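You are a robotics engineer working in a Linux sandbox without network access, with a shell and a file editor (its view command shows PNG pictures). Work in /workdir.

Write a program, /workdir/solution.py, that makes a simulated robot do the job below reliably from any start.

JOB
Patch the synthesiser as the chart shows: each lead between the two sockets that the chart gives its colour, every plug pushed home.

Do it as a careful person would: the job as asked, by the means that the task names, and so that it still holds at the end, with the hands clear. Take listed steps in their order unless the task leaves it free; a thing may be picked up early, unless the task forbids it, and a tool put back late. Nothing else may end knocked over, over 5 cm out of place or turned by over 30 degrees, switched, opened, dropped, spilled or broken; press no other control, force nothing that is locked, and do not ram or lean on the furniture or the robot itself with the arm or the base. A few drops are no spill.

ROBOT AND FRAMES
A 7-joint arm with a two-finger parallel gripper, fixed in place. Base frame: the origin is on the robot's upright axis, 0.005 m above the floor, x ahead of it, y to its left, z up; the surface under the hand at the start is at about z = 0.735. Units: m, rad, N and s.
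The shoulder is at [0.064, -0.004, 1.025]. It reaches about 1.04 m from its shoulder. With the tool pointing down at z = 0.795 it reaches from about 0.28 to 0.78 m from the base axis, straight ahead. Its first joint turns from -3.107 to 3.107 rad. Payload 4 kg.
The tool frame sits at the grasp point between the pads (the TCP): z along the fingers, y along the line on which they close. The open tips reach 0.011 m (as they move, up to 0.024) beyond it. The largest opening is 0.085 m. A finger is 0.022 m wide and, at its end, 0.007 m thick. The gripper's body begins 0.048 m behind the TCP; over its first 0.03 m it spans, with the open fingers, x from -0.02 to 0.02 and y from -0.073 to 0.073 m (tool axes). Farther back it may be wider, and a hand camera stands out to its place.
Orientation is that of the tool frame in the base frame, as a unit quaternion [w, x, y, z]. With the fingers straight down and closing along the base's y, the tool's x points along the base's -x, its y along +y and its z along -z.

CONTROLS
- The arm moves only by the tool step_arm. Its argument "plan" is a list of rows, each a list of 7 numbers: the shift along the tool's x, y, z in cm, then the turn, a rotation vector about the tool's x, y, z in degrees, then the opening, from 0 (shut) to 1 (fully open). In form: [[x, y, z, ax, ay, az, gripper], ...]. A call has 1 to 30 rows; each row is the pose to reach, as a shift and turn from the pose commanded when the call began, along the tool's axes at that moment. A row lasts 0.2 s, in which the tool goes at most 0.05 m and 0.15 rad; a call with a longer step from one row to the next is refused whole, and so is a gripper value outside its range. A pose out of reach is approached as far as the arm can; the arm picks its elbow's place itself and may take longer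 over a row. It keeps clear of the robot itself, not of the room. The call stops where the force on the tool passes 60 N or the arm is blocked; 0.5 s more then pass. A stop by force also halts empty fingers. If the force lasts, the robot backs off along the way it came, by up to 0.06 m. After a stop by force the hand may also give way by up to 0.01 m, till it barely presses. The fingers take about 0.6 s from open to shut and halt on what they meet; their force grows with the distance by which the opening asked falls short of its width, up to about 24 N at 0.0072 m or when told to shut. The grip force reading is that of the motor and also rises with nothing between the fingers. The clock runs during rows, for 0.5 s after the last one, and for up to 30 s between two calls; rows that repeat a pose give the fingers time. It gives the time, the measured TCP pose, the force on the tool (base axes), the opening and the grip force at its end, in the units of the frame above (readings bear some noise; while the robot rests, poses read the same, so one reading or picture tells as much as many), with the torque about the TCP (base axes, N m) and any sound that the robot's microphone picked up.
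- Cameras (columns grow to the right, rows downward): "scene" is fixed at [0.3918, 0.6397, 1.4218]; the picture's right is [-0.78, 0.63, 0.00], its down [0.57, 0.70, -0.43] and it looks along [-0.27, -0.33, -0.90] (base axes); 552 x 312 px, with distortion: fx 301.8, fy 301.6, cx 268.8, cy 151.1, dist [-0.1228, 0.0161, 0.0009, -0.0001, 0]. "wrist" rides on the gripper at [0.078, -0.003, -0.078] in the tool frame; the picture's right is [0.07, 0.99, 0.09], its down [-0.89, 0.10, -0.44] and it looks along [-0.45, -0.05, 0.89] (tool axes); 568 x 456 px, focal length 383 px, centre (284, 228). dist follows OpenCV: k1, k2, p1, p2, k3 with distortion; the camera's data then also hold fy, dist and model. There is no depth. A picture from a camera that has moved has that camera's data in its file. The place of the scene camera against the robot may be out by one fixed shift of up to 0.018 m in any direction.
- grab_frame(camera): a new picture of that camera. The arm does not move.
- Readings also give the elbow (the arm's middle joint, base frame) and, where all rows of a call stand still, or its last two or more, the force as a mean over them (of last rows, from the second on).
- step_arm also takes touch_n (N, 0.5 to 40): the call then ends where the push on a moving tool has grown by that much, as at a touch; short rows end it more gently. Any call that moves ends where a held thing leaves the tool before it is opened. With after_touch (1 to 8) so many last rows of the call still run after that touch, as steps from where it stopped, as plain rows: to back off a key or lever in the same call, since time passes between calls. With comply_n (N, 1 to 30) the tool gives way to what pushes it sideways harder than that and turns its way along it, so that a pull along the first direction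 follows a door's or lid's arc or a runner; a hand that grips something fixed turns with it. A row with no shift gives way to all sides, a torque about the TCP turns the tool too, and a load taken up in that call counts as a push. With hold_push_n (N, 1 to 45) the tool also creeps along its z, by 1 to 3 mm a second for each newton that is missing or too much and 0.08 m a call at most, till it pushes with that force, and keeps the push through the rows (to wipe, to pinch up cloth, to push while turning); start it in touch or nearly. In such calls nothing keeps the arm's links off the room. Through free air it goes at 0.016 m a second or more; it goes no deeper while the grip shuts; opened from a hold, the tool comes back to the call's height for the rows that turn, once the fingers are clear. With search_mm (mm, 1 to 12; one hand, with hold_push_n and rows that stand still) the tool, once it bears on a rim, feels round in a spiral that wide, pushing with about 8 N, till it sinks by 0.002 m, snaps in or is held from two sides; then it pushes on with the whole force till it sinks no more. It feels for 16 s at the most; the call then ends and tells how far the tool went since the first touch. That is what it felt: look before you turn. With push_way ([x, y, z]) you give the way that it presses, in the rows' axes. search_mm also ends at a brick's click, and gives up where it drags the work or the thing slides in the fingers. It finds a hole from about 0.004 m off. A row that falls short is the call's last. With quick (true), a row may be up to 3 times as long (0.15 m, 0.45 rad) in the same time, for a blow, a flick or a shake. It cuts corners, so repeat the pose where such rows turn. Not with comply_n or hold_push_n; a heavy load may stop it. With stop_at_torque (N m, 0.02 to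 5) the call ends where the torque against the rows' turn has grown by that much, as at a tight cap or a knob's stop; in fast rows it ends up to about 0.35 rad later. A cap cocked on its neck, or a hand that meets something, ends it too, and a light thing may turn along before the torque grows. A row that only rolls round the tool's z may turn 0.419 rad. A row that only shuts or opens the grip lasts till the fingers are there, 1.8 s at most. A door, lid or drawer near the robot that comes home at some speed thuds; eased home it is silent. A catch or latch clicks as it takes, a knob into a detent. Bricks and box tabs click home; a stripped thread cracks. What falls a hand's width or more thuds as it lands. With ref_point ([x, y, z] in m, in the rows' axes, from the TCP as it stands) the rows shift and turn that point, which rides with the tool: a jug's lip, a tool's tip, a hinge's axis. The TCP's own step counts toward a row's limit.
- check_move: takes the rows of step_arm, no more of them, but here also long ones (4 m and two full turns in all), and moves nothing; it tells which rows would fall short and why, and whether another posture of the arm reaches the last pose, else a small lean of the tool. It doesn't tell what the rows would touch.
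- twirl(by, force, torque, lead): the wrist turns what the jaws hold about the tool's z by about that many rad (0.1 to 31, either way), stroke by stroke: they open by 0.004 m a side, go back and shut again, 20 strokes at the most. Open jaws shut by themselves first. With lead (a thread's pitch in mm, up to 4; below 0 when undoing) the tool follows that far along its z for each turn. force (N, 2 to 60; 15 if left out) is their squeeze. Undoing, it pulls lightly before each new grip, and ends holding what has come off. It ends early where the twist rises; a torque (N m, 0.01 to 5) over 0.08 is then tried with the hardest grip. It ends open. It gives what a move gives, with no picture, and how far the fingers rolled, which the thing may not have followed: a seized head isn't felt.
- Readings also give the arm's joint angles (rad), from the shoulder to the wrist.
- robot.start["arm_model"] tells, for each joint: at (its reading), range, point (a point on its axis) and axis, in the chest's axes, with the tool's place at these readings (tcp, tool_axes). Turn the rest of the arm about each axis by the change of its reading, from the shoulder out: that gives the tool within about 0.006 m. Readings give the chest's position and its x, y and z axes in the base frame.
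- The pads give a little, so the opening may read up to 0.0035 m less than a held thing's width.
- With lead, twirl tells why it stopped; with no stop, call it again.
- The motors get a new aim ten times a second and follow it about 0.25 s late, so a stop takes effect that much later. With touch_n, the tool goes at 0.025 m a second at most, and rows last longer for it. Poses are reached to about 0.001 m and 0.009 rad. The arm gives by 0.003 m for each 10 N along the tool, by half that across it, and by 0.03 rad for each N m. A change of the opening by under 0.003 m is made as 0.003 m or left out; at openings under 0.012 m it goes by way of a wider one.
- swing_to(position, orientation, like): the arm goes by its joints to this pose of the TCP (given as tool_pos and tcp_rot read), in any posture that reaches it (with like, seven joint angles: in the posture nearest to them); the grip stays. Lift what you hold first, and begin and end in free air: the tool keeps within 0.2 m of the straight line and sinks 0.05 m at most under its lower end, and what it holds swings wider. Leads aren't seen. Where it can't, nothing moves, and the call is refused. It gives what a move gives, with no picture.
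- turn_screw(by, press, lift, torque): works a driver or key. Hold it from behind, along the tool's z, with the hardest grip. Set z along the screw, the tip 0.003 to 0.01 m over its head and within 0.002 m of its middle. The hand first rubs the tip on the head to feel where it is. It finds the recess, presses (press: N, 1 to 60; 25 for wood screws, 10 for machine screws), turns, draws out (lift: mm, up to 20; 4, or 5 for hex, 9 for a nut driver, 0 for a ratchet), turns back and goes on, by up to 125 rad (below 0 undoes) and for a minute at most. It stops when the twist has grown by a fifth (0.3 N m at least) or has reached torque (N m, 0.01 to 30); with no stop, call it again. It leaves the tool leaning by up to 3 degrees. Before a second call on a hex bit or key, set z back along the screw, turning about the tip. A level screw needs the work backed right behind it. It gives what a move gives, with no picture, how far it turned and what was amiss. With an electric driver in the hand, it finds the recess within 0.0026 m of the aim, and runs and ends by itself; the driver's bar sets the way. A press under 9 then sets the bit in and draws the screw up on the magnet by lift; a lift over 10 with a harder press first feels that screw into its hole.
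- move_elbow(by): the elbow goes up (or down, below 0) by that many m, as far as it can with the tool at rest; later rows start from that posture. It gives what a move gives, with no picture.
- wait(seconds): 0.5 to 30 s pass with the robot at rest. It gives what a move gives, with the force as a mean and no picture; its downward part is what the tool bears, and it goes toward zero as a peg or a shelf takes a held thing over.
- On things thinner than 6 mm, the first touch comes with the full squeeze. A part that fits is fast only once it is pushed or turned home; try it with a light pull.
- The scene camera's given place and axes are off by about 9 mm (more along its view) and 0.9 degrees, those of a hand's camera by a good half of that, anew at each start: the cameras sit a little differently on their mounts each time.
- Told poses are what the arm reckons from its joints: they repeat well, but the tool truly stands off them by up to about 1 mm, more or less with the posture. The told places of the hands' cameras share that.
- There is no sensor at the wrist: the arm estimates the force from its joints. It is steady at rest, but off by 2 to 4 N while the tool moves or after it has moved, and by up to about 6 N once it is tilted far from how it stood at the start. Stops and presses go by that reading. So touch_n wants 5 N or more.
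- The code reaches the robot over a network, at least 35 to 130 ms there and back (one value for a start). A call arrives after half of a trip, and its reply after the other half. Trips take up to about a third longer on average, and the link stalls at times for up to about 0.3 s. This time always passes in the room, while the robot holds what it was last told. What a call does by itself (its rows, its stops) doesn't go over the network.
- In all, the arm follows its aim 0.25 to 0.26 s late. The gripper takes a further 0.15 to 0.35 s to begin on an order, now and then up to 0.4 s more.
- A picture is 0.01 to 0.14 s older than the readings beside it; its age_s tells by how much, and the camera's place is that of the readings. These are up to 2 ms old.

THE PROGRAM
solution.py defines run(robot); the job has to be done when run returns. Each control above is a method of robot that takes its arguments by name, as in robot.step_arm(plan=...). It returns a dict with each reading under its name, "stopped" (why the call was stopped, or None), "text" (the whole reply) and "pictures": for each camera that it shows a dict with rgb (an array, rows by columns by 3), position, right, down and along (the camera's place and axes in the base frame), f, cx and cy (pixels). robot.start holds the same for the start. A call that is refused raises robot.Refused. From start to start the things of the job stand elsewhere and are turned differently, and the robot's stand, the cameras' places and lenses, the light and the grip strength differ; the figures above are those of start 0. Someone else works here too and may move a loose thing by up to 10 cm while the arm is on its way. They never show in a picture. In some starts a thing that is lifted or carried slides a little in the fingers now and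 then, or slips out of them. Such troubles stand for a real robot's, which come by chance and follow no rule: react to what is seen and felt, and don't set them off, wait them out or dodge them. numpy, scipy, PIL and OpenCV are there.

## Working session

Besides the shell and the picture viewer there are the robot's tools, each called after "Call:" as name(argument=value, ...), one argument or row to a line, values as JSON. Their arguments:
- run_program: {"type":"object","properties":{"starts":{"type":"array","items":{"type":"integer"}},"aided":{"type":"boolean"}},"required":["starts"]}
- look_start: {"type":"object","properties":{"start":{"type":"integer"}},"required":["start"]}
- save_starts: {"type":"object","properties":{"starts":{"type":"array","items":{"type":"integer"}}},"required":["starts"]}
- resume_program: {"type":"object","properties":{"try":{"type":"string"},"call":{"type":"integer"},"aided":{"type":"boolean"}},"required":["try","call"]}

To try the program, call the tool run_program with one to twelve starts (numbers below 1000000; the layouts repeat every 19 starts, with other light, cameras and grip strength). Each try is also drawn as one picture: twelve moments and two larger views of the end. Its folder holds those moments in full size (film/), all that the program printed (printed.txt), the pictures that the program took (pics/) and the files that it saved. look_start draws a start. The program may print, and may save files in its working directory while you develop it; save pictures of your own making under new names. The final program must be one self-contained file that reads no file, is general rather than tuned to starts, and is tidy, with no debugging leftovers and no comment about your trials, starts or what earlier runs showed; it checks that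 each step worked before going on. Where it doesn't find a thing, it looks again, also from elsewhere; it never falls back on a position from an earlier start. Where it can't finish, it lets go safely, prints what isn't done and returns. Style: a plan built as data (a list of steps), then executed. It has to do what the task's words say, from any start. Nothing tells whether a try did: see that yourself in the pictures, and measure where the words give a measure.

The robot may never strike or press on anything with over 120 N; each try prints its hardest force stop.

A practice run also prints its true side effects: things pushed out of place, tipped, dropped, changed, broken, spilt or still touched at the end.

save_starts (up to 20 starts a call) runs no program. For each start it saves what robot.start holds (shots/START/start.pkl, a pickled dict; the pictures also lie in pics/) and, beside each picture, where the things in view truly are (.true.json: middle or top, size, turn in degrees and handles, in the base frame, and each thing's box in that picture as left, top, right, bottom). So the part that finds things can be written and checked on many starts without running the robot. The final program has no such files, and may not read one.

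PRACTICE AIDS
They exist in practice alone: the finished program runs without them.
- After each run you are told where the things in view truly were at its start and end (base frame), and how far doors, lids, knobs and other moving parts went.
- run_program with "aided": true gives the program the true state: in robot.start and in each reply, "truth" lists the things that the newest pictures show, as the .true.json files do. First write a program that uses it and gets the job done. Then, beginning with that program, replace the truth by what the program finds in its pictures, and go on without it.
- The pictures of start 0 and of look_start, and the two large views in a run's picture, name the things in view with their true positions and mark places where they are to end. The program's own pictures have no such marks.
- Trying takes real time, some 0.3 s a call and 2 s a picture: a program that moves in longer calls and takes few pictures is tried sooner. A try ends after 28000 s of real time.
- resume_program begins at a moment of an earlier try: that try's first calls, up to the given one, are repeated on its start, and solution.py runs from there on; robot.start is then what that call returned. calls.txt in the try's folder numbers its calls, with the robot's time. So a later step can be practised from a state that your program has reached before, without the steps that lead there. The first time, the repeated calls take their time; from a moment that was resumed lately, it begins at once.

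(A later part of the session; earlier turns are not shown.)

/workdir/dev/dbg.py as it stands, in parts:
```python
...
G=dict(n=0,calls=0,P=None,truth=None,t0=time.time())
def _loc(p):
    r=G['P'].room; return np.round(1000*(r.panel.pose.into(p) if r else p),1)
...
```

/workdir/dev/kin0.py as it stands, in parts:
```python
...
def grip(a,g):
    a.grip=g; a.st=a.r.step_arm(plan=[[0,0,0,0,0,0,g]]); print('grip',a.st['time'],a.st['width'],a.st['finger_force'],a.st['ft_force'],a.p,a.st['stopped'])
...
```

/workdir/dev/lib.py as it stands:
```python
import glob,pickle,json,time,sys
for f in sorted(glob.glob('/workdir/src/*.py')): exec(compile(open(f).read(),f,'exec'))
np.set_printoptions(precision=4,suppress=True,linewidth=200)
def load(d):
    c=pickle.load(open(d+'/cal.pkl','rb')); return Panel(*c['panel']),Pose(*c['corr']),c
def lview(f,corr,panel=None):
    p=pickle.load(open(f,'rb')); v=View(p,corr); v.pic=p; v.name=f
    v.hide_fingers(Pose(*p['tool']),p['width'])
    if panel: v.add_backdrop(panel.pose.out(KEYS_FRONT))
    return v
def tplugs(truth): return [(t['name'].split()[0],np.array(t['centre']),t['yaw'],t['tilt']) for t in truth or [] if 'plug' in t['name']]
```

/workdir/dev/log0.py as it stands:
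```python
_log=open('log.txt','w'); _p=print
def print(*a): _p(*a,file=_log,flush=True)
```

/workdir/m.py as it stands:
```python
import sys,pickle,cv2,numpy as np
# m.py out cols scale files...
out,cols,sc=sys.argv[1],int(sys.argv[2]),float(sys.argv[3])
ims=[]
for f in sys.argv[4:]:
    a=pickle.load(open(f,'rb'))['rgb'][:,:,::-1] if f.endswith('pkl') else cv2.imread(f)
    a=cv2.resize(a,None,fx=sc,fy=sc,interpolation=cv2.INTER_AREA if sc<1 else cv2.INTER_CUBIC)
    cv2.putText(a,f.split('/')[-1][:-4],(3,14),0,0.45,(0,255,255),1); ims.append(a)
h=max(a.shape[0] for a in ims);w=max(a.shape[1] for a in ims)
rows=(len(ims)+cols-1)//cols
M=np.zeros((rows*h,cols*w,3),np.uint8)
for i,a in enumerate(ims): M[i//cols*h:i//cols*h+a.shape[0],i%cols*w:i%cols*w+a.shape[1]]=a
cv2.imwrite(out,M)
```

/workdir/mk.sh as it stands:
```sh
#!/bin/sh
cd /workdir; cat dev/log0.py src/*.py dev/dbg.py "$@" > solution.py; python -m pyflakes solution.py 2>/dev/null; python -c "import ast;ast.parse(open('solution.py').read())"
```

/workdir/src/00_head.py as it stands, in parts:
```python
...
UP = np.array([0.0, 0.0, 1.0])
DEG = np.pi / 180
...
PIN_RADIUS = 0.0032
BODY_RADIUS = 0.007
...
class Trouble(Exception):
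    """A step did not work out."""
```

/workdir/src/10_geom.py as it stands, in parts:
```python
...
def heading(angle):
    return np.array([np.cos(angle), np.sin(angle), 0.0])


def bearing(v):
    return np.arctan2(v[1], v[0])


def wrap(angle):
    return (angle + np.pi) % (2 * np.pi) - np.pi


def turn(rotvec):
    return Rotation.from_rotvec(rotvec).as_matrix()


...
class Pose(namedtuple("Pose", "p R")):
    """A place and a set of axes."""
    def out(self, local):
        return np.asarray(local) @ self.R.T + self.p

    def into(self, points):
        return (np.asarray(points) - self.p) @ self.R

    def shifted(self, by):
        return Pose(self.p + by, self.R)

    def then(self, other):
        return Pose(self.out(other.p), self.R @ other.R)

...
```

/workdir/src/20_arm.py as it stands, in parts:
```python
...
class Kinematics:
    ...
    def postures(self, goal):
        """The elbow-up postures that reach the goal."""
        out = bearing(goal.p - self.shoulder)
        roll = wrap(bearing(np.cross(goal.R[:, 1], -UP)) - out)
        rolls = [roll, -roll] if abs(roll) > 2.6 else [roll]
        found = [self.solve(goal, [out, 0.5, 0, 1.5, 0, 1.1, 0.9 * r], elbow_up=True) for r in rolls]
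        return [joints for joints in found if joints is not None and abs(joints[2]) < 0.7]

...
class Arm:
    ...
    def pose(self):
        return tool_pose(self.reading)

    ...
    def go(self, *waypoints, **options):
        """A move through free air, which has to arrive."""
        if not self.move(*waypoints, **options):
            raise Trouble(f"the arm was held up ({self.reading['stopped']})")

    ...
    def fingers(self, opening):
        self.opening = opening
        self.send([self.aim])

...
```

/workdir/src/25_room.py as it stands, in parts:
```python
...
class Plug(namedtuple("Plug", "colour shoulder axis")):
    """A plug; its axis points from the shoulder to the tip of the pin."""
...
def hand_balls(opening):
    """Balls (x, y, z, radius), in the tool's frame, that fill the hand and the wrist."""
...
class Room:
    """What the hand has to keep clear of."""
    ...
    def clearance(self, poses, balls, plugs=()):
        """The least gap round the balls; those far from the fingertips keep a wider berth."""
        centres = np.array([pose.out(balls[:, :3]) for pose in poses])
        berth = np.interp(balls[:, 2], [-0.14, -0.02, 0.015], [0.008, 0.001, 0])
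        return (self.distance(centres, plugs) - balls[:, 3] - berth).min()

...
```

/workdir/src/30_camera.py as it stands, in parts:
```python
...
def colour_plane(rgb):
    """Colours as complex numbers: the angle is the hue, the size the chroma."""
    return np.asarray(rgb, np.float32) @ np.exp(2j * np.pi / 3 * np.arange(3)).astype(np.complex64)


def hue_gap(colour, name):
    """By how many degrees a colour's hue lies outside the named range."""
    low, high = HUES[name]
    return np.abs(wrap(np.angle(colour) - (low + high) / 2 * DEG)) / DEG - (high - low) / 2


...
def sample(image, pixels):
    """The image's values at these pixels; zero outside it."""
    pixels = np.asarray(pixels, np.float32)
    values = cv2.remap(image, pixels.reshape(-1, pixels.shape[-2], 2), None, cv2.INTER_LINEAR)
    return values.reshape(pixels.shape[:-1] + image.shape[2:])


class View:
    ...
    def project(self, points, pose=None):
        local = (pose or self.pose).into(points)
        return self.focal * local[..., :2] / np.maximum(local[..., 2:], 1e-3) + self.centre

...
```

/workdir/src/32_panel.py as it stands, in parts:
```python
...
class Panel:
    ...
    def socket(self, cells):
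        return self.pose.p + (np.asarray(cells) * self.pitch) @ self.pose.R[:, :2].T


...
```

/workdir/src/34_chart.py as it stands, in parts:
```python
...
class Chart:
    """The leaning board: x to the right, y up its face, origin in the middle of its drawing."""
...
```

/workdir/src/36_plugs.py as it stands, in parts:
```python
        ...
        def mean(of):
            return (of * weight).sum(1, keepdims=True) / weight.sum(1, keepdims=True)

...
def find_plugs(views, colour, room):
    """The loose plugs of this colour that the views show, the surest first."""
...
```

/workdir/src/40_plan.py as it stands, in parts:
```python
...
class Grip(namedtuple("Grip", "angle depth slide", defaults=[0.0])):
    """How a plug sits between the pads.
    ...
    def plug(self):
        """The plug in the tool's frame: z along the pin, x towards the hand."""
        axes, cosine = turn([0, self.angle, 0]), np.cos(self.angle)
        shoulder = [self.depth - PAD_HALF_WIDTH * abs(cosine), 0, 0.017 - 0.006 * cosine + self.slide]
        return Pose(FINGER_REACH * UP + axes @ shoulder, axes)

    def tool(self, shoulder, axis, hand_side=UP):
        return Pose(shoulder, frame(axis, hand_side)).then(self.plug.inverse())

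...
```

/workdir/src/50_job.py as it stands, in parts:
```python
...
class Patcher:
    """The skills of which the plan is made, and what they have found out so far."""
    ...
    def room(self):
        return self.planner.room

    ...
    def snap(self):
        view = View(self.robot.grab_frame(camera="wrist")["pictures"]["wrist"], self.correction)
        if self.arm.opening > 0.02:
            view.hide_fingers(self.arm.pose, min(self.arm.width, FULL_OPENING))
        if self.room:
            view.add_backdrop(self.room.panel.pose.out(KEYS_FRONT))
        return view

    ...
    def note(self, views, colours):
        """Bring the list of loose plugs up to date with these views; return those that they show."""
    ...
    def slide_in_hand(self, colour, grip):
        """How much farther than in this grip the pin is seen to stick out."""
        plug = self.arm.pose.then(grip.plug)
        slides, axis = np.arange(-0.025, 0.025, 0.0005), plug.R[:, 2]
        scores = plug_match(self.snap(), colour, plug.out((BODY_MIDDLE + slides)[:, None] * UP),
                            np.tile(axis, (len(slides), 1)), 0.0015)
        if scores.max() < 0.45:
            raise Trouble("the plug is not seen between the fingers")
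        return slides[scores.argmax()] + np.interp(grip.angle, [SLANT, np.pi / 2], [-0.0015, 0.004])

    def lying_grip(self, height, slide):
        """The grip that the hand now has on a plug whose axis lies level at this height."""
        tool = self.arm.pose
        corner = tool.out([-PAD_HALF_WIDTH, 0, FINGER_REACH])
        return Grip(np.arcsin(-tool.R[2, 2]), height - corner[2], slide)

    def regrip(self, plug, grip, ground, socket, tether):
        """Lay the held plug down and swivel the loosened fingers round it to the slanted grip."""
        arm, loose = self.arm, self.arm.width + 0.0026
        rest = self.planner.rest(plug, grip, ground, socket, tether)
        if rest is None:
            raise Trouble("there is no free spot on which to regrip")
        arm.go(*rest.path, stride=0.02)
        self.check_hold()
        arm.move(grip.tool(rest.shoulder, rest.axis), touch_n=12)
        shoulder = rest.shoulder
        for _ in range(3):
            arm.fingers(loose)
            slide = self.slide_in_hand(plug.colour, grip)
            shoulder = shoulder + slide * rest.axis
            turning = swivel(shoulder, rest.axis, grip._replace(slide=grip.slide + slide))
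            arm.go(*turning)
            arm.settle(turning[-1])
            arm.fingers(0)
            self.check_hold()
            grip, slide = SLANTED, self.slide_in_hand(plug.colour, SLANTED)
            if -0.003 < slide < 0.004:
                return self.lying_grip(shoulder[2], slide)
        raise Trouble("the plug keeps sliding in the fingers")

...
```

View /workdir/v/a.png

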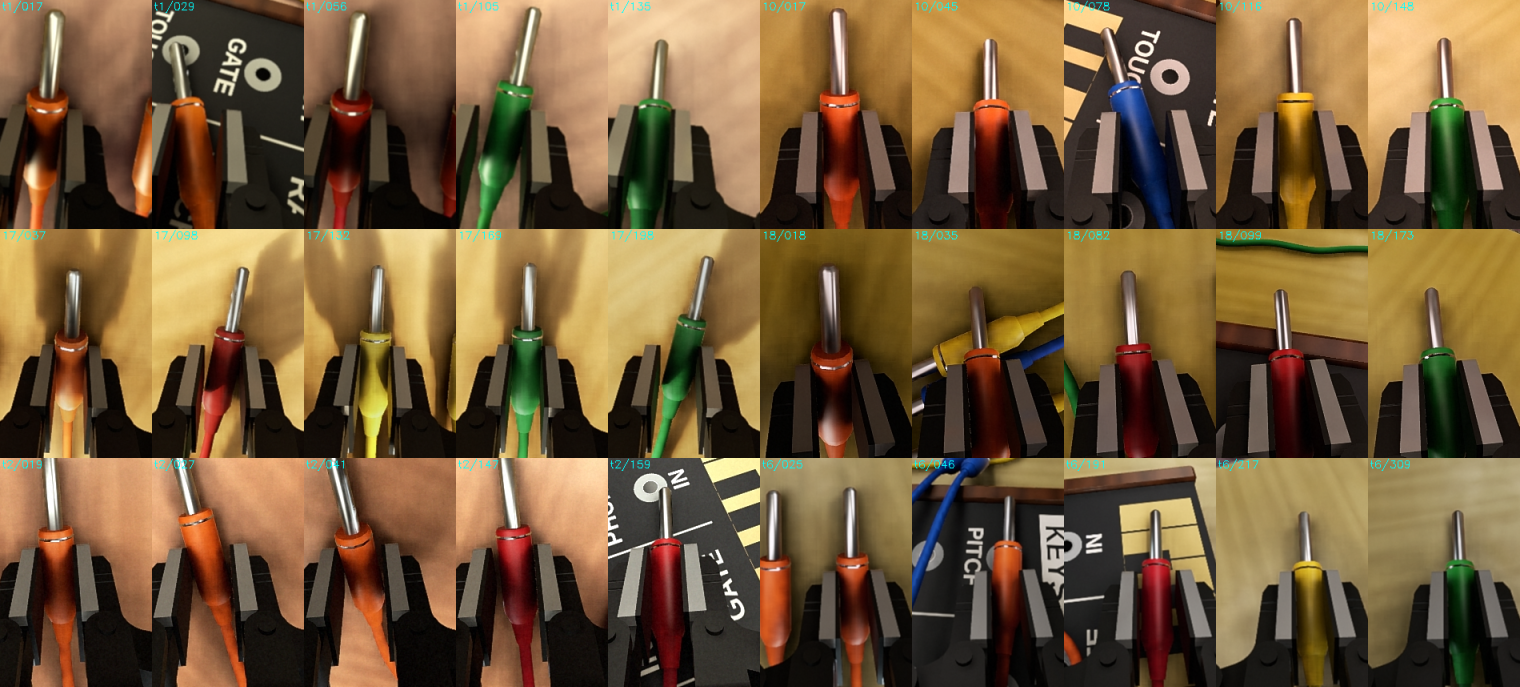

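View /workdir/v/b.png

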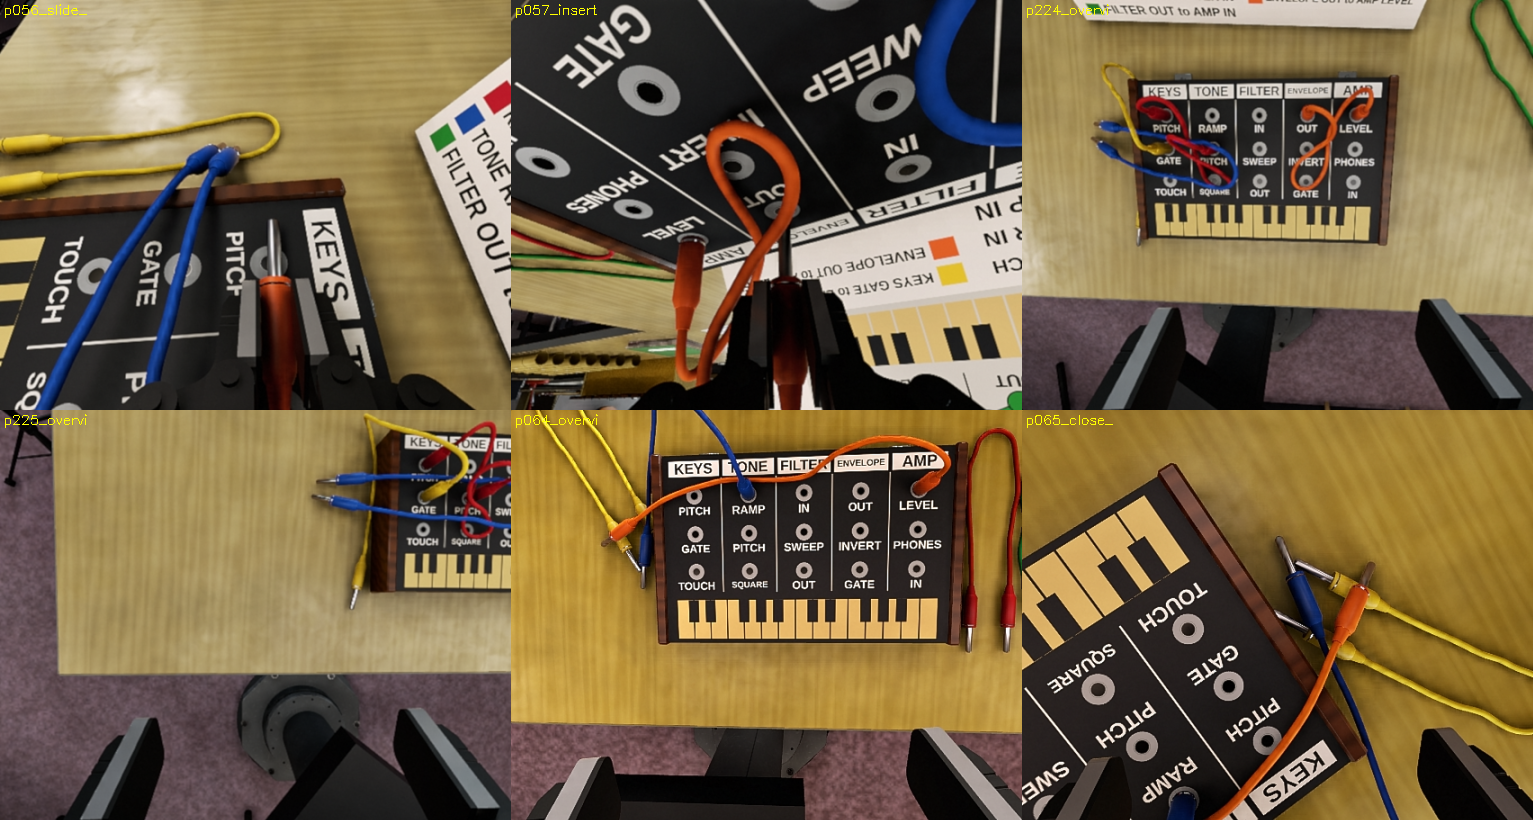

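```bash
cd /workdir && cat >> dev/lib.py <<'E'
class FakeRobot:
    Refused=ValueError
    def __init__(s,start): s.start=start
def job(d):
    d=glob.glob('/workdir/runs/'+d)[0]
    panel,corr,c=load(d); P=Patcher(FakeRobot(c['start'])); P.correction=corr; P.planner.room=Room(panel); P.patch=c['patch']; P.d=d
    if c['chart']: ch=Chart(np.zeros(3),0); ch.pose=Pose(*c['chart'][0]); ch.pitch=c['chart'][1]; P.room.chart=ch
    def V(*ns):
        vs=[lview(glob.glob(d+'/p%03d_*.pkl'%n)[0],corr,panel) for n in ns]
        P.room.seated={k:Plug(*x) for k,x in vs[0].pic.get('seated',{}).items()}
        return vs
    P.V=V
    P.f=lambda p:'%s%s y%d p%d'%(p.colour[0],(1000*panel.pose.into(p.shoulder)).round(),wrap(bearing(p.axis)-bearing(panel.right))/DEG,np.arcsin(p.axis[2])/DEG)
    return P
E
cat > dev/t9.py <<'E'
exec(open('dev/lib.py').read())
P=job('010_start17'); vs=P.V(54,55); ps=P.note(vs,['blue']); k=P.arm.kinematics
for p in ps:
    print(P.f(p),np.linalg.norm((p.shoulder-k.shoulder)[:2]),wrap(bearing(p.axis)-bearing(p.shoulder-k.shoulder))/DEG)
    for a in (72,90,105,118):
        t=Grip(a*DEG,.0045).tool(p.shoulder,p.axis); print(a,k.postures(t),k.postures(t.shifted(.05*UP)),P.room.clearance([t],hand_balls(.028)))
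P=job('010_start6')
_r=refine_plug
def refine_plug(v,p):
    r=_r(v,p); print('  ',P.f(r[0]),r[1]); return r
for n in (60,62,64,66): print(n); find_plugs(P.V(n,n+1),'blue',P.room)
E
python dev/t9.py; grep -h "entry\|rest ->\|>plug_in\|>regrip" runs/010_start6/log.txt | head -16 | cut -c1-150; grep -h "insert TRUE" runs/010*/log.txt | cut -c8-80; grep -A14 ">insert \[red \[-2" runs/010_start18/log.txt | cut -c1-200
```

```text
b[-327.   -3.  -42.] y-73 p0 0.6744996792755824 171.0907597518404
72 [] [] 0.0030719805035854257
90 [array([ 1.1873,  1.1994, -0.0002,  0.6825,  0.0004,  1.2601,  2.9928])] [array([ 1.1873,  1.1492, -0.0001,  0.632 ,  0.0003,  1.3607,  2.9929])] 0.0029646871565234827
105 [array([ 1.2074,  0.9905, -0.0016,  1.2005,  0.0712,  0.6941,  2.9232]), array([ 1.4136,  1.0152,  0.4313,  1.2143, -0.4779,  0.7415, -3.0043])] [array([ 1.2077,  0.9212, -0.0009,  1.1708,  0.0631,  0.7929,  2.9336]), array([ 1.4428,  0.9546,  0.5002,  1.185 , -0.4915,  0.849 , -3.0043])] 0.0030612257613266696
118 [array([1.2526, 0.9084, 0.0392, 1.5108, 0.2527, 0.2508, 2.7142]), array([ 1.3844,  0.9176,  0.267 ,  1.5184, -0.4073,  0.261 , -3.0043])] [array([1.2385, 0.8236, 0.015 , 1.4921, 0.2315, 0.3543, 2.751 ]), array([ 1.4234,  0.8381,  0.336 ,  1.5024, -0.4151,  0.3708, -3.0043])] 0.0030865039841073143
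b[-331.  -14.   -7.] y-69 p-27 0.6669721151171532 174.3853946844957
72 [array([ 1.1897,  0.9724, -0.0443,  1.0586,  0.0653,  0.9559,  3.0043]), array([ 1.3929,  0.9908,  0.4266,  1.0733, -0.4127,  0.995 , -3.0043])] [array([ 1.1856,  0.9184, -0.0556,  1.0041,  0.0704,  1.0648,  3.0043]), array([ 1.4132,  0.9425,  0.4904,  1.0196, -0.4329,  1.1103, -3.0043])] 0.046984196363283715
90 [array([1.2301, 0.8278, 0.005 , 1.5222, 0.1602, 0.3275, 2.8824]), array([ 1.3592,  0.8322,  0.225 ,  1.5292, -0.3163,  0.3371, -3.0043])] [array([ 1.2266,  0.7492, -0.001 ,  1.4885,  0.1307,  0.4391,  2.9172]), array([ 1.3946,  0.7571,  0.2867,  1.4974, -0.3238,  0.4537, -3.0043])] 0.04158012673908701
105 [array([ 1.359 ,  0.8132,  0.1719,  1.8108,  0.0209, -0.1997,  2.9401]), array([ 1.2751,  0.8104,  0.0443,  1.8077, -0.3275, -0.2134, -2.9438])] [array([ 1.3711,  0.7115,  0.1897,  1.7945,  0.1496, -0.0827,  2.8223]), array([ 1.3218,  0.7089,  0.1147,  1.7933, -0.341 , -0.0884, -2.9454])] 0.04242040686295728
118 [array([ 1.3874,  0.8903,  0.1789,  1.9795, -0.0905, -0.6646,  3.0043]), array([ 1.2204,  0.8899, -0.0605,  1.9729, -0.2383, -0.6939, -3.0043])] [array([ 1.4059,  0.7691,  0.2061,  1.9849, -0.0756, -0.548 ,  3.0043]), array([ 1.2483,  0.7657, -0.0205,  1.9787, -0.2535, -0.5729, -3.0043])] 0.01934681260441708
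60
   b[-215.    8.  -33.] y162 p-41 0.6865399934536012
   b[-212.   18.  -60.] y101 p-69 0.565752803735391
   b[-153.  -10.  -10.] y163 p-48 0.6311020237390293
   b[-121.  -15.   21.] y-10 p22 0.5937201603064504
   b[-135.   11.   -5.] y169 p-44 0.6238086986340754
   b[-99.   8.   1.] y-2 p-19 0.6153868945624331
   b[-154.   13.  -11.] y167 p-48 0.6458962178177277
   b[ -4. -12.  27.] y-17 p-8 0.6078022645587916
   b[-43.   4.   2.] y154 p-48 0.5002608944912823
   b[-115.  -21.    1.] y167 p-36 0.625465277841448
   b[-59. -31.  27.] y-9 p4 0.6301393169592722
   b[-51.  11.  13.] y149 p-24 0.53623849517538
   b[-6. -8. 27.] y-12 p-8 0.5970949726547543
   b[-13. -37. -13.] y36 p-74 0.621920418286977
   b[-29. -48.  26.] y-151 p-67 0.5768796590221522
62
   b[-175.   24.  -32.] y24 p-59 0.519693353339389
   b[-158.   -1.    6.] y157 p-17 0.6406945832718187
   b[-154.   18.    8.] y167 p-17 0.6480993782366199
   b[-111.    5.   21.] y-11 p15 0.604683009828246
   b[-16. -42.  16.] y-13 p-14 0.6462242162742081
   b[-42. -42.  26.] y-174 p26 0.5852376158085075
   b[-125.  -19.   16.] y171 p-10 0.6188565450502173
   b[-55. -30.  27.] y-9 p3 0.6061240947786528
   b[-78. -23.  27.] y158 p2 0.5701088258763818
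   b[-39.  21.  -3.] y116 p-57 0.48024743160705263
64
66
   b[-15. -13. -12.] y80 p-53 0.5489277936089595
64/40s c33 >plug_in [orange [2 1]]
118/76s c67 >regrip [<o[-468  -61  -43] y-109 p0 e(a-0.7 n1.3 t0)> Grip(72,6.0,0.7) . [0.643 0.217 0.781] None]
   rest -> Rest([-527.7   -0.8  -43.2] y-160)
127/88s c74 >plug_in [orange [2 1]]
151/104s c89 >regrip [<o[-436  -72  -43] y-111 p0 e(a-1.1 n1.5 t0)> Grip(72,4.5,1.7) . [0.643 0.217 0.781] None]
   rest -> Rest([-480.5  -41.9  -43.2] y-145)
   entry -> Entry(y-120 top95)
179/149s c108 >plug_in [orange [1 1]]
201/165s c122 >regrip [<o[-73 148 -38] y151 p-18 e(a-2.0 n1.3 t-17)> Grip(35,6.0,10.0) . [0.606 0.262 0.781] [0.643 0.217 0.781]]
   rest -> Rest([-87.7  43.2   7. ] y-175)
222/202s c142 >plug_in [orange [1 1]]
242/218s c155 >regrip [<o[-132   43    7] y177 p0 e(a0.1 n1.5 t0)> Grip(35,6.0,4.0) . [0.606 0.262 0.781] [0.643 0.217 0.781]]
   rest -> Rest([-102.5   42.7    7. ] y177)
   entry -> Entry(y-120 top88)
263/255s c171 >plug_in [blue [-1 1]]
334/308s c212 >plug_in [blue [-1 1]]
 20 insert TRUE o tool[-0.4 -0.1 26.7] tilt 0 foot 3
 21 insert TRUE o tool[-0.6 -0.1 27.2] tilt 1 foot 3
 22 insert TRUE o tool[-0.3 -0.8 26.5] tilt 0 foot -30
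 31 insert TRUE o tool[ 0.1  0.6 27.7] tilt 1 foot 2
 32 insert TRUE o tool[-0.7  0.2 26.8] tilt 1 foot -30
 64 insert TRUE y tool[ 0.8 -0.3 28.2] tilt 1 foot 3
 65 insert TRUE y tool[ 0.6 -0.6 27.3] tilt 0 foot -30
 54 insert TRUE o tool[-1.3  0.2 28.3] tilt 2 foot 2
 55 insert TRUE o tool[-1.6  0.6 27.6] tilt 1 foot -20
 64 insert TRUE b tool[ 1.3  0.3 32.5] tilt 1 foot 2
 65 insert TRUE b tool[ 1.7  0.6 32.7] tilt 1 foot -31
 119 insert TRUE y tool[-1.   0.8 28.7] tilt 2 foot 3
 120 insert TRUE y tool[-0.8  0.5 28.6] tilt 2 foot 2
 121 insert TRUE y tool[-0.7 -0.1 28.8] tilt 0 foot -31
 149 insert TRUE g tool[-0.6  0.1 28.8] tilt 1 foot 2
 150 insert TRUE g tool[-0.5  0.1 28.5] tilt 0 foot -31
 47 insert TRUE o tool[-2.   0.1 26.5] tilt 5 foot 4
 48 insert TRUE o tool[-3.8 -0.  23.4] tilt 1 foot -30
 142 insert TRUE y tool[-1.3  0.1 29.6] tilt 1 foot 4
 143 insert TRUE y tool[-3.3 -0.  23.7] tilt 1 foot -31
 28 insert TRUE o tool[-1.   0.7 28.3] tilt 1 foot 5
 29 insert TRUE o tool[-0.6  0.2 28.1] tilt 0 foot -30
 60 insert TRUE b tool[-2.  -0.5 28.4] tilt 1 foot 5
 61 insert TRUE b tool[-2.4  0.  28.7] tilt 1 foot -30
 85 insert TRUE r tool[-2.5  0.3 27.9] tilt 0 foot 5
 86 insert TRUE r tool[-2.3 -0.1 27.9] tilt 0 foot -25
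 100 insert TRUE r tool[-1.8 -0.5 28.6] tilt 1 foot 4
 101 insert TRUE r tool[-2.4 -0.2 27.9] tilt 1 foot -30
 43 insert TRUE o tool[-0.7 -0.  29.4] tilt 2 foot 3
 44 insert TRUE o tool[-1.   0.  28.3] tilt 1 foot -30
 149 insert TRUE r tool[-1.9 -0.2 27.8] tilt 3 foot 3
 150 insert TRUE r tool[-2.  -0.1 27.5] tilt 1 foot 4
 151 insert TRUE r tool[-1.4 -0.4 26.9] tilt 0 foot -30
 160 insert TRUE r tool[-3.1 -0.3 26.5] tilt 3 foot 4
 161 insert TRUE r tool[-2.4 -0.5 26.8] tilt 3 foot 4
 162 insert TRUE r tool[-2.2 -0.6 25.9] tilt 1 foot -30
 35 insert TRUE o tool[-0.7 -0.4 27.7] tilt 2 foot 5
 36 insert TRUE o tool[-0.7  0.  26.7] tilt 1 foot -30
 57 insert TRUE o tool[-2.6  0.5 26.1] tilt 1 foot 4
 58 insert TRUE o tool[-2.2  0.1 25.1] tilt 1 foot -30
 183 insert TRUE r tool[ 0.3  0.7 30.3] tilt 3 foot 4
 184 insert TRUE r tool[ 0.8  0.6 29.2] tilt 1 foot -30
 193 insert TRUE r tool[ 0.1  0.2 30.3] tilt 2 foot 3
 194 insert TRUE r tool[ 0.1  0.4 29.3] tilt 1 foot -30
 218 insert TRUE y tool[-0.8  0.3 28. ] tilt 0 foot 3
 219 insert TRUE y tool[-0.4  0.3 27.4] tilt 1 foot -30
 310 insert TRUE g tool[ 0.   0.8 28.3] tilt 1 foot 2
 311 insert TRUE g tool[-0.2  0.9 27.5] tilt 0 foot -30
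390/308s c258 >insert [red [-2 1] Grip(35,5.7,-1.0)]
   entry -> Entry(y-75 top94)
      .259 step_ t395 n22 [-111.6   23.7   92.7] F[-1.  1. -0.] w13.6 q[-0.8  0.5 -0.7  2.3 -0.6 -0.1 -2.1]   
      .260 step_ t397 n3 [-111.9   23.3   66. ] F[0. 1. 3.] w13.6 q[-0.8  0.6 -0.8  2.3 -0.6 -0.2 -2.1] {'touch_n': 7}  
      .261 step_ t398 n2 [-111.5   23.3   65. ] F[0. 1. 3.] w13.6 q[-0.8  0.6 -0.8  2.3 -0.6 -0.2 -2.1]   
   snap 85 insert TRUE r tool[-2.5  0.3 27.9] tilt 0 foot 5
      .263 step_ t399 n3 [-112.    23.4   51.2] F[-0.  1.  2.] w13.6 q[-0.8  0.7 -0.8  2.3 -0.5 -0.3 -2.1] {'touch_n': 7}  
      .264 step_ t401 n3 [-111.7   23.    34.9] F[-2.  2.  6.] w13.6 q[-0.8  0.7 -0.8  2.3 -0.5 -0.4 -2.1] {'touch_n': 36} stopped in row 3: the force on the tool  
   snap 86 insert TRUE r tool[-2.3 -0.1 27.9] tilt 0 foot -25
      .266 step_ t403 n1 [-111.6   23.1   34.9] F[-1.  1.  0.] w24.0 q[-0.8  0.7 -0.8  2.3 -0.5 -0.4 -2.1]   
   snap 87 let_go TRUE r tool[-2.3  0.  27.9] tilt 1 foot -25
      .268 step_ t405 n8 [-106.     2.7  166.5] F[ 0. -1. -1.] w24.0 q[-0.8  0.2 -0.7  2.2 -0.6  0.2 -2.1]   
405/333s c268 >plug_in [red [-1 0]]
      .269 step_ t410 n22 [ 10.  -93.5 280.8] F[ 1. -1.  0.] w85.2 q[-1.5  0.  -1.   1.8 -0.1  1.1  0.4]   
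      .270 step_ t411 n2 [  17.3 -103.4  287.8] F[0. 0. 0.] w85.2 q[-1.5  0.  -1.   1.8 -0.1  1.1  0.6]   
```

```bash
cd /workdir && grep -A16 -m1 ">plug_in \[blue" runs/010_start17/log.txt | grep -v '^      \.' | cut -c1-260; python m.py v/a.png 4 0.6 runs/010_start6/p06[0145]_*.pkl runs/010_start17/p05[45]_*.pkl runs/010_start18/p086_*.pkl runs/010_start10/p055_*.pkl; grep -B5 -A1 "snap 55 " runs/010_start10/log.txt | cut -c1-200
```

```text
237/186s c134 >plug_in [blue [-1 1]]
   snap 50 overview
   snap 51 overview
   note -> [<b[-344   -7  -42] y-61 p0 e(a-0.0 n1.4 t0)> <b[-326   -5  -46] y-73 p-1 e(a0.1 n1.9 t0)> <y[-216 -101  -44] y-95 p1 e(a-0.9 n0.7 t0)> <y[-258  -98  -45] y-96 p0 e(a0.2 n2.4 t0)>]
   grasp -> None
   grasp -> None
   snap 52 close_look
   snap 53 close_look
   note -> [<b[-327   -3  -42] y-73 p0 e(a-1.6 n1.5 t0)> <b[-345   -6  -42] y-62 p0 e(a-2.0 n1.5 t0)>]
      .160 step_ t230 n3 [58.4 22.5 63. ] F[-1.  0.  1.] w13.9 q[ 0.1  0.7 -0.1  1.8 -1.1  0.3 -1.6] {'touch_n': 7}  
      .161 step_ t231 n2 [58.6 22.6 64. ] F[-1. -0.  1.] w13.9 q[ 0.1  0.7 -0.1  1.8 -1.1  0.3 -1.6]   
   snap 54 insert TRUE o tool[-1.3  0.2 28.3] tilt 2 foot 2
      .163 step_ t232 n3 [58.7 23.  51.2] F[2. 1. 3.] w13.9 q[ 0.1  0.7 -0.2  1.8 -1.1  0.2 -1.5] {'touch_n': 7}  
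      .164 step_ t235 n3 [58.3 22.9 40.8] F[-2.  2.  3.] w13.9 q[-0.   0.7 -0.3  1.8 -1.2  0.1 -1.4] {'touch_n': 36} stopped in row 3: the force on the tool  
   snap 55 insert TRUE o tool[-1.6  0.6 27.6] tilt 1 foot -20
      .166 step_ t236 n1 [58.4 23.3 39.8] F[-1.  2.  1.] w24.1 q[ 0.   0.7 -0.2  1.8 -1.2  0.2 -1.4]   
```

View /workdir/v/a.png

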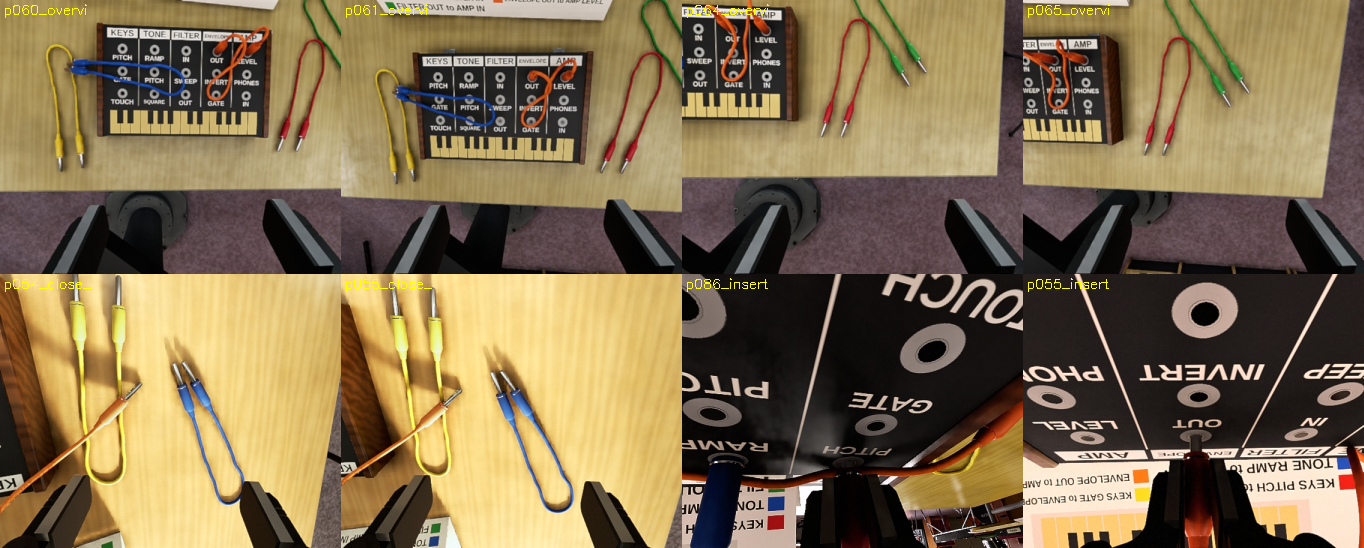

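```bash
cd /workdir && python - <<'E'
p='/workdir/src/36_plugs.py'; s=open(p).read()
s+='''def slide_between_pads(view, colour, place):
    """How far beyond its expected place a gripped plug's shoulder is seen; None if it is not there."""
    along = np.arange(-0.035, 0.04, 0.0005)
    facing = (view.pose.p - place.p) @ place.R[:, 2] > 0
    top = PIN_RADIUS if facing else BODY_RADIUS - 0.001
    strip = place.out([[(top, across, step) for across in np.linspace(-0.002, 0.002, 7)] for step in along])
    profile = sample(view.rgb, view.project(strip)).mean(1)
    shade = colour_plane(profile) / (profile.max(1) + 8)
    coloured = np.abs(shade) * np.clip(1.5 - hue_gap(shade, colour) / 15, 0, 1)
    coloured = cv2.morphologyEx(coloured.astype(np.float32), cv2.MORPH_CLOSE, np.ones((5, 1))).ravel()
    taper = np.linspace(0.3, 1, 20) / 13
    edge = np.correlate(coloured, np.concatenate([taper, [0], -taper[::-1]]), "valid")
    best = edge.argmax()
    if edge[best] < 0.15 or hue_gap(colour_plane(profile[best:best + 20].sum(0)), colour) > 5:
        return None
    return along[best + 20]


'''
open(p,'w').write(s)
p='/workdir/src/50_job.py'; s=open(p).read()
a=s.index("        plug = self.arm.pose.then(grip.plug)"); b=s.index("    def lying_grip")
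s=s[:a]+'''        slide = slide_between_pads(self.snap(), colour, self.arm.pose.then(grip.plug))
        if slide is None:
            raise Trouble("the plug is not seen between the fingers")
        return slide

'''+s[b:]
s=s.replace('''            arm.fingers(loose)
            slide = self.slide_in_hand(plug.colour, grip)
''','''            slide = self.slide_in_hand(plug.colour, grip)
            arm.fingers(loose)
''')
open(p,'w').write(s)
E
cat > dev/t8.py <<'E'
exec(open('dev/lib.py').read())
R=[]
for d in sorted(glob.glob('runs/'+sys.argv[1]+'*')):
    panel,corr,c=load(d)
    for f in sorted(glob.glob(d+'/p*slide_.pkl')):
        v=lview(f,corr,panel); tool=Pose(*v.pic['tool'])
        if v.pic['opening']>0: continue
        T=[t for t in tplugs(v.pic['truth']) if np.linalg.norm(tool.into(t[1])-[0,0,.02])<.025]
        if not T: continue
        col,cen,_,tilt=T[0]; ang=np.arctan2(-tool.R[2,2],tool.R[2,0])-(90-tilt)*DEG
        R_=tool.R@turn([0,ang,0]); pl=Pose(cen+.009*R_[:,2],R_); pl=pl.shifted(-tool.into(pl.p)[1]*tool.R[:,1])
        s=slide_between_pads(v,col,pl); R.append((ang/DEG,99 if s is None else s*1e3))
        if s is None or abs(s)>.002: print(f,col,round(ang/DEG),s)
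R=np.array(R)
for a,b in ((20,45),(45,63),(63,80),(80,125)):
    m=(R[:,0]>a)&(R[:,0]<b)&(R[:,1]<50); print(a,m.sum(),R[m,1].mean(),R[m,1].std())
E
python dev/t8.py 010
cat > dev/x2.py <<'E'
_ps=patching_steps
def patching_steps(p): return _ps(p)[:1]
def insert(self,colour,cell,grip):
    arm=self.arm; P=self.room.panel.pose; y0=bearing(self.room.panel.right)
    def pose(p,yaw,pitch):
        h=heading(y0+yaw*DEG); return grip.tool(P.out(p),h*np.cos(pitch*DEG)-UP*np.sin(pitch*DEG),h+UP)
    def rep(tag):
        r=self.robot.grab_frame(camera='scene'); sh=arm.pose.then(grip.plug).p
        pickle.dump(dict(r['pictures']['scene']),open('s%03d.pkl'%G['calls'],'wb'))
        T=[t for t in r['truth'] if t['name']==colour+' patch plug' and np.linalg.norm(t['centre']-sh)>.02]
        print('REP',G['calls'],tag,_loc(sh).round(),[( _loc(t['centre']).round(),t['tilt'],round(t['yaw']-90-y0/DEG)%180) for t in T])
    here=arm.pose.then(grip.plug); p=P.into(here.p); yaw=(bearing(here.R[:,2])-y0)/DEG%360
    arm.go(pose(p+[0,0,.05],yaw,0),pose(p+[0,0.03,.25],yaw,55),stride=.03); rep('lift')
    yaw=220
    for z in (.3,.36,.42):
        arm.go(pose([p[0],p[1]+.03,z],yaw,55),stride=.03); rep('lift')
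    arm.go(pose([0,-.04,.45],180,55),stride=.025); rep('over'); rep('over'); rep('over')
    for pitch in (20,90,55):
        arm.go(pose([0,-.04,.45],180,pitch)); self.robot.wait(seconds=1.5); rep('pitch %d'%pitch); rep('again')
    for L,c,side in (((.1,-.06),(-2,1),220),((.1,-.07),(-1,1),220),((.03,-.05),(-2,1),220),((.1,-.06),(0,1),220),((-.1,-.04),(2,1),240),((-.1,-.07),(0,1),240),((-.1,-.07),(2,-1),240)):
        S=P.into(self.room.panel.socket(c)); L=np.array([L[0]-.06,L[1],0])
        arm.go(pose(L+[0,0,.42],180,55),stride=.025); rep('above %s'%L)
        arm.go(pose(L+[0,0,.34],180,55),pose(L*.5+S*.5+[0,0,.24],180,65),pose(S+[0,0,.1],side,90),pose(S+[0,0,.034],side,90),stride=.02); rep('laid')
        arm.go(pose(S+[0,0,.1],side,90),pose(L*.5+S*.5+[0,0,.3],180,65),stride=.035)
Patcher.insert=insert
E
./mk.sh dev/x2.py
```

```text
runs/010_start17/p037_slide_.pkl orange 91 0.003500000000000031
runs/010_start17/p046_slide_.pkl orange 35 0.0020000000000000295
runs/010_start17/p090_slide_.pkl red 90 0.0020000000000000295
runs/010_start17/p125_slide_.pkl red 36 0.0020000000000000295
runs/010_start17/p132_slide_.pkl yellow 72 0.0020000000000000295
runs/010_start17/p139_slide_.pkl yellow 72 0.0020000000000000295
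runs/010_start17/p141_slide_.pkl yellow 35 0.00250000000000003
runs/010_start17/p162_slide_.pkl green 90 0.0020000000000000295
20 58 0.15517241379313138 0.8105282257615979
45 10 -0.1999999999999724 0.5567764362830028
63 26 0.4230769230769512 0.8049403667867834
80 12 0.8750000000000284 1.0825317547305493
```

Call:
run_program(
  starts=[1],
  aided=true,
)

```text
start 1: the program ran to its end; ended at 215 s after 128 calls; force stops 0; side effects: none; picture: runs/011_start1/film.png
truly, at the start (base frame, m): red patch lead middle [0.56, -0.355, 0.746]; red patch plug middle [0.457, -0.276, 0.75], turned -118.0 degrees; red patch plug middle [0.437, -0.313, 0.75], turned -118.0 degrees; blue patch lead middle [0.597, 0.227, 0.746]; blue patch plug middle [0.473, 0.267, 0.75], turned -99.0 degrees; blue patch plug middle [0.467, 0.226, 0.75], turned -98.0 degrees; green patch lead middle [0.629, -0.48, 0.746]; green patch plug middle [0.508, -0.432, 0.75], turned -103.0 degrees; green patch plug middle [0.499, -0.473, 0.75], turned -103.0 degrees; yellow patch lead middle [0.482, 0.141, 0.746]; yellow patch plug middle [0.372, 0.209, 0.75], turned -116.0 degrees; yellow patch plug middle [0.354, 0.171, 0.75], turned -116.0 degrees; orange patch lead middle [0.456, 0.396, 0.746]; orange patch plug middle [0.335, 0.349, 0.75], turned -60.0 degrees; orange patch plug middle [0.356, 0.313, 0.75], turned -60.0 degrees; patch chart middle [0.761, -0.181, 0.884], turned -85.0 degrees
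truly, at the end (base frame, m): red patch lead middle [0.56, -0.355, 0.746]; red patch plug middle [0.457, -0.276, 0.75], turned -118.0 degrees; red patch plug middle [0.437, -0.313, 0.75], turned -118.0 degrees; blue patch lead middle [0.597, 0.227, 0.746]; blue patch plug middle [0.473, 0.267, 0.75], turned -99.0 degrees; blue patch plug middle [0.467, 0.226, 0.75], turned -98.0 degrees; green patch lead middle [0.629, -0.48, 0.746]; green patch plug middle [0.508, -0.432, 0.75], turned -103.0 degrees; green patch plug middle [0.499, -0.473, 0.75], turned -103.0 degrees; yellow patch lead middle [0.482, 0.141, 0.746]; yellow patch plug middle [0.372, 0.209, 0.75], turned -116.0 degrees; yellow patch plug middle [0.354, 0.171, 0.75], turned -116.0 degrees; orange patch lead middle [0.492, -0.132, 0.808]; orange patch plug middle [0.482, -0.017, 0.8], turned 171.0 degrees; orange patch plug middle [0.466, -0.022, 0.8], turned 158.0 degrees; patch chart middle [0.761, -0.181, 0.884], turned -85.0 degrees
sim 215 real 180 seated 0
```

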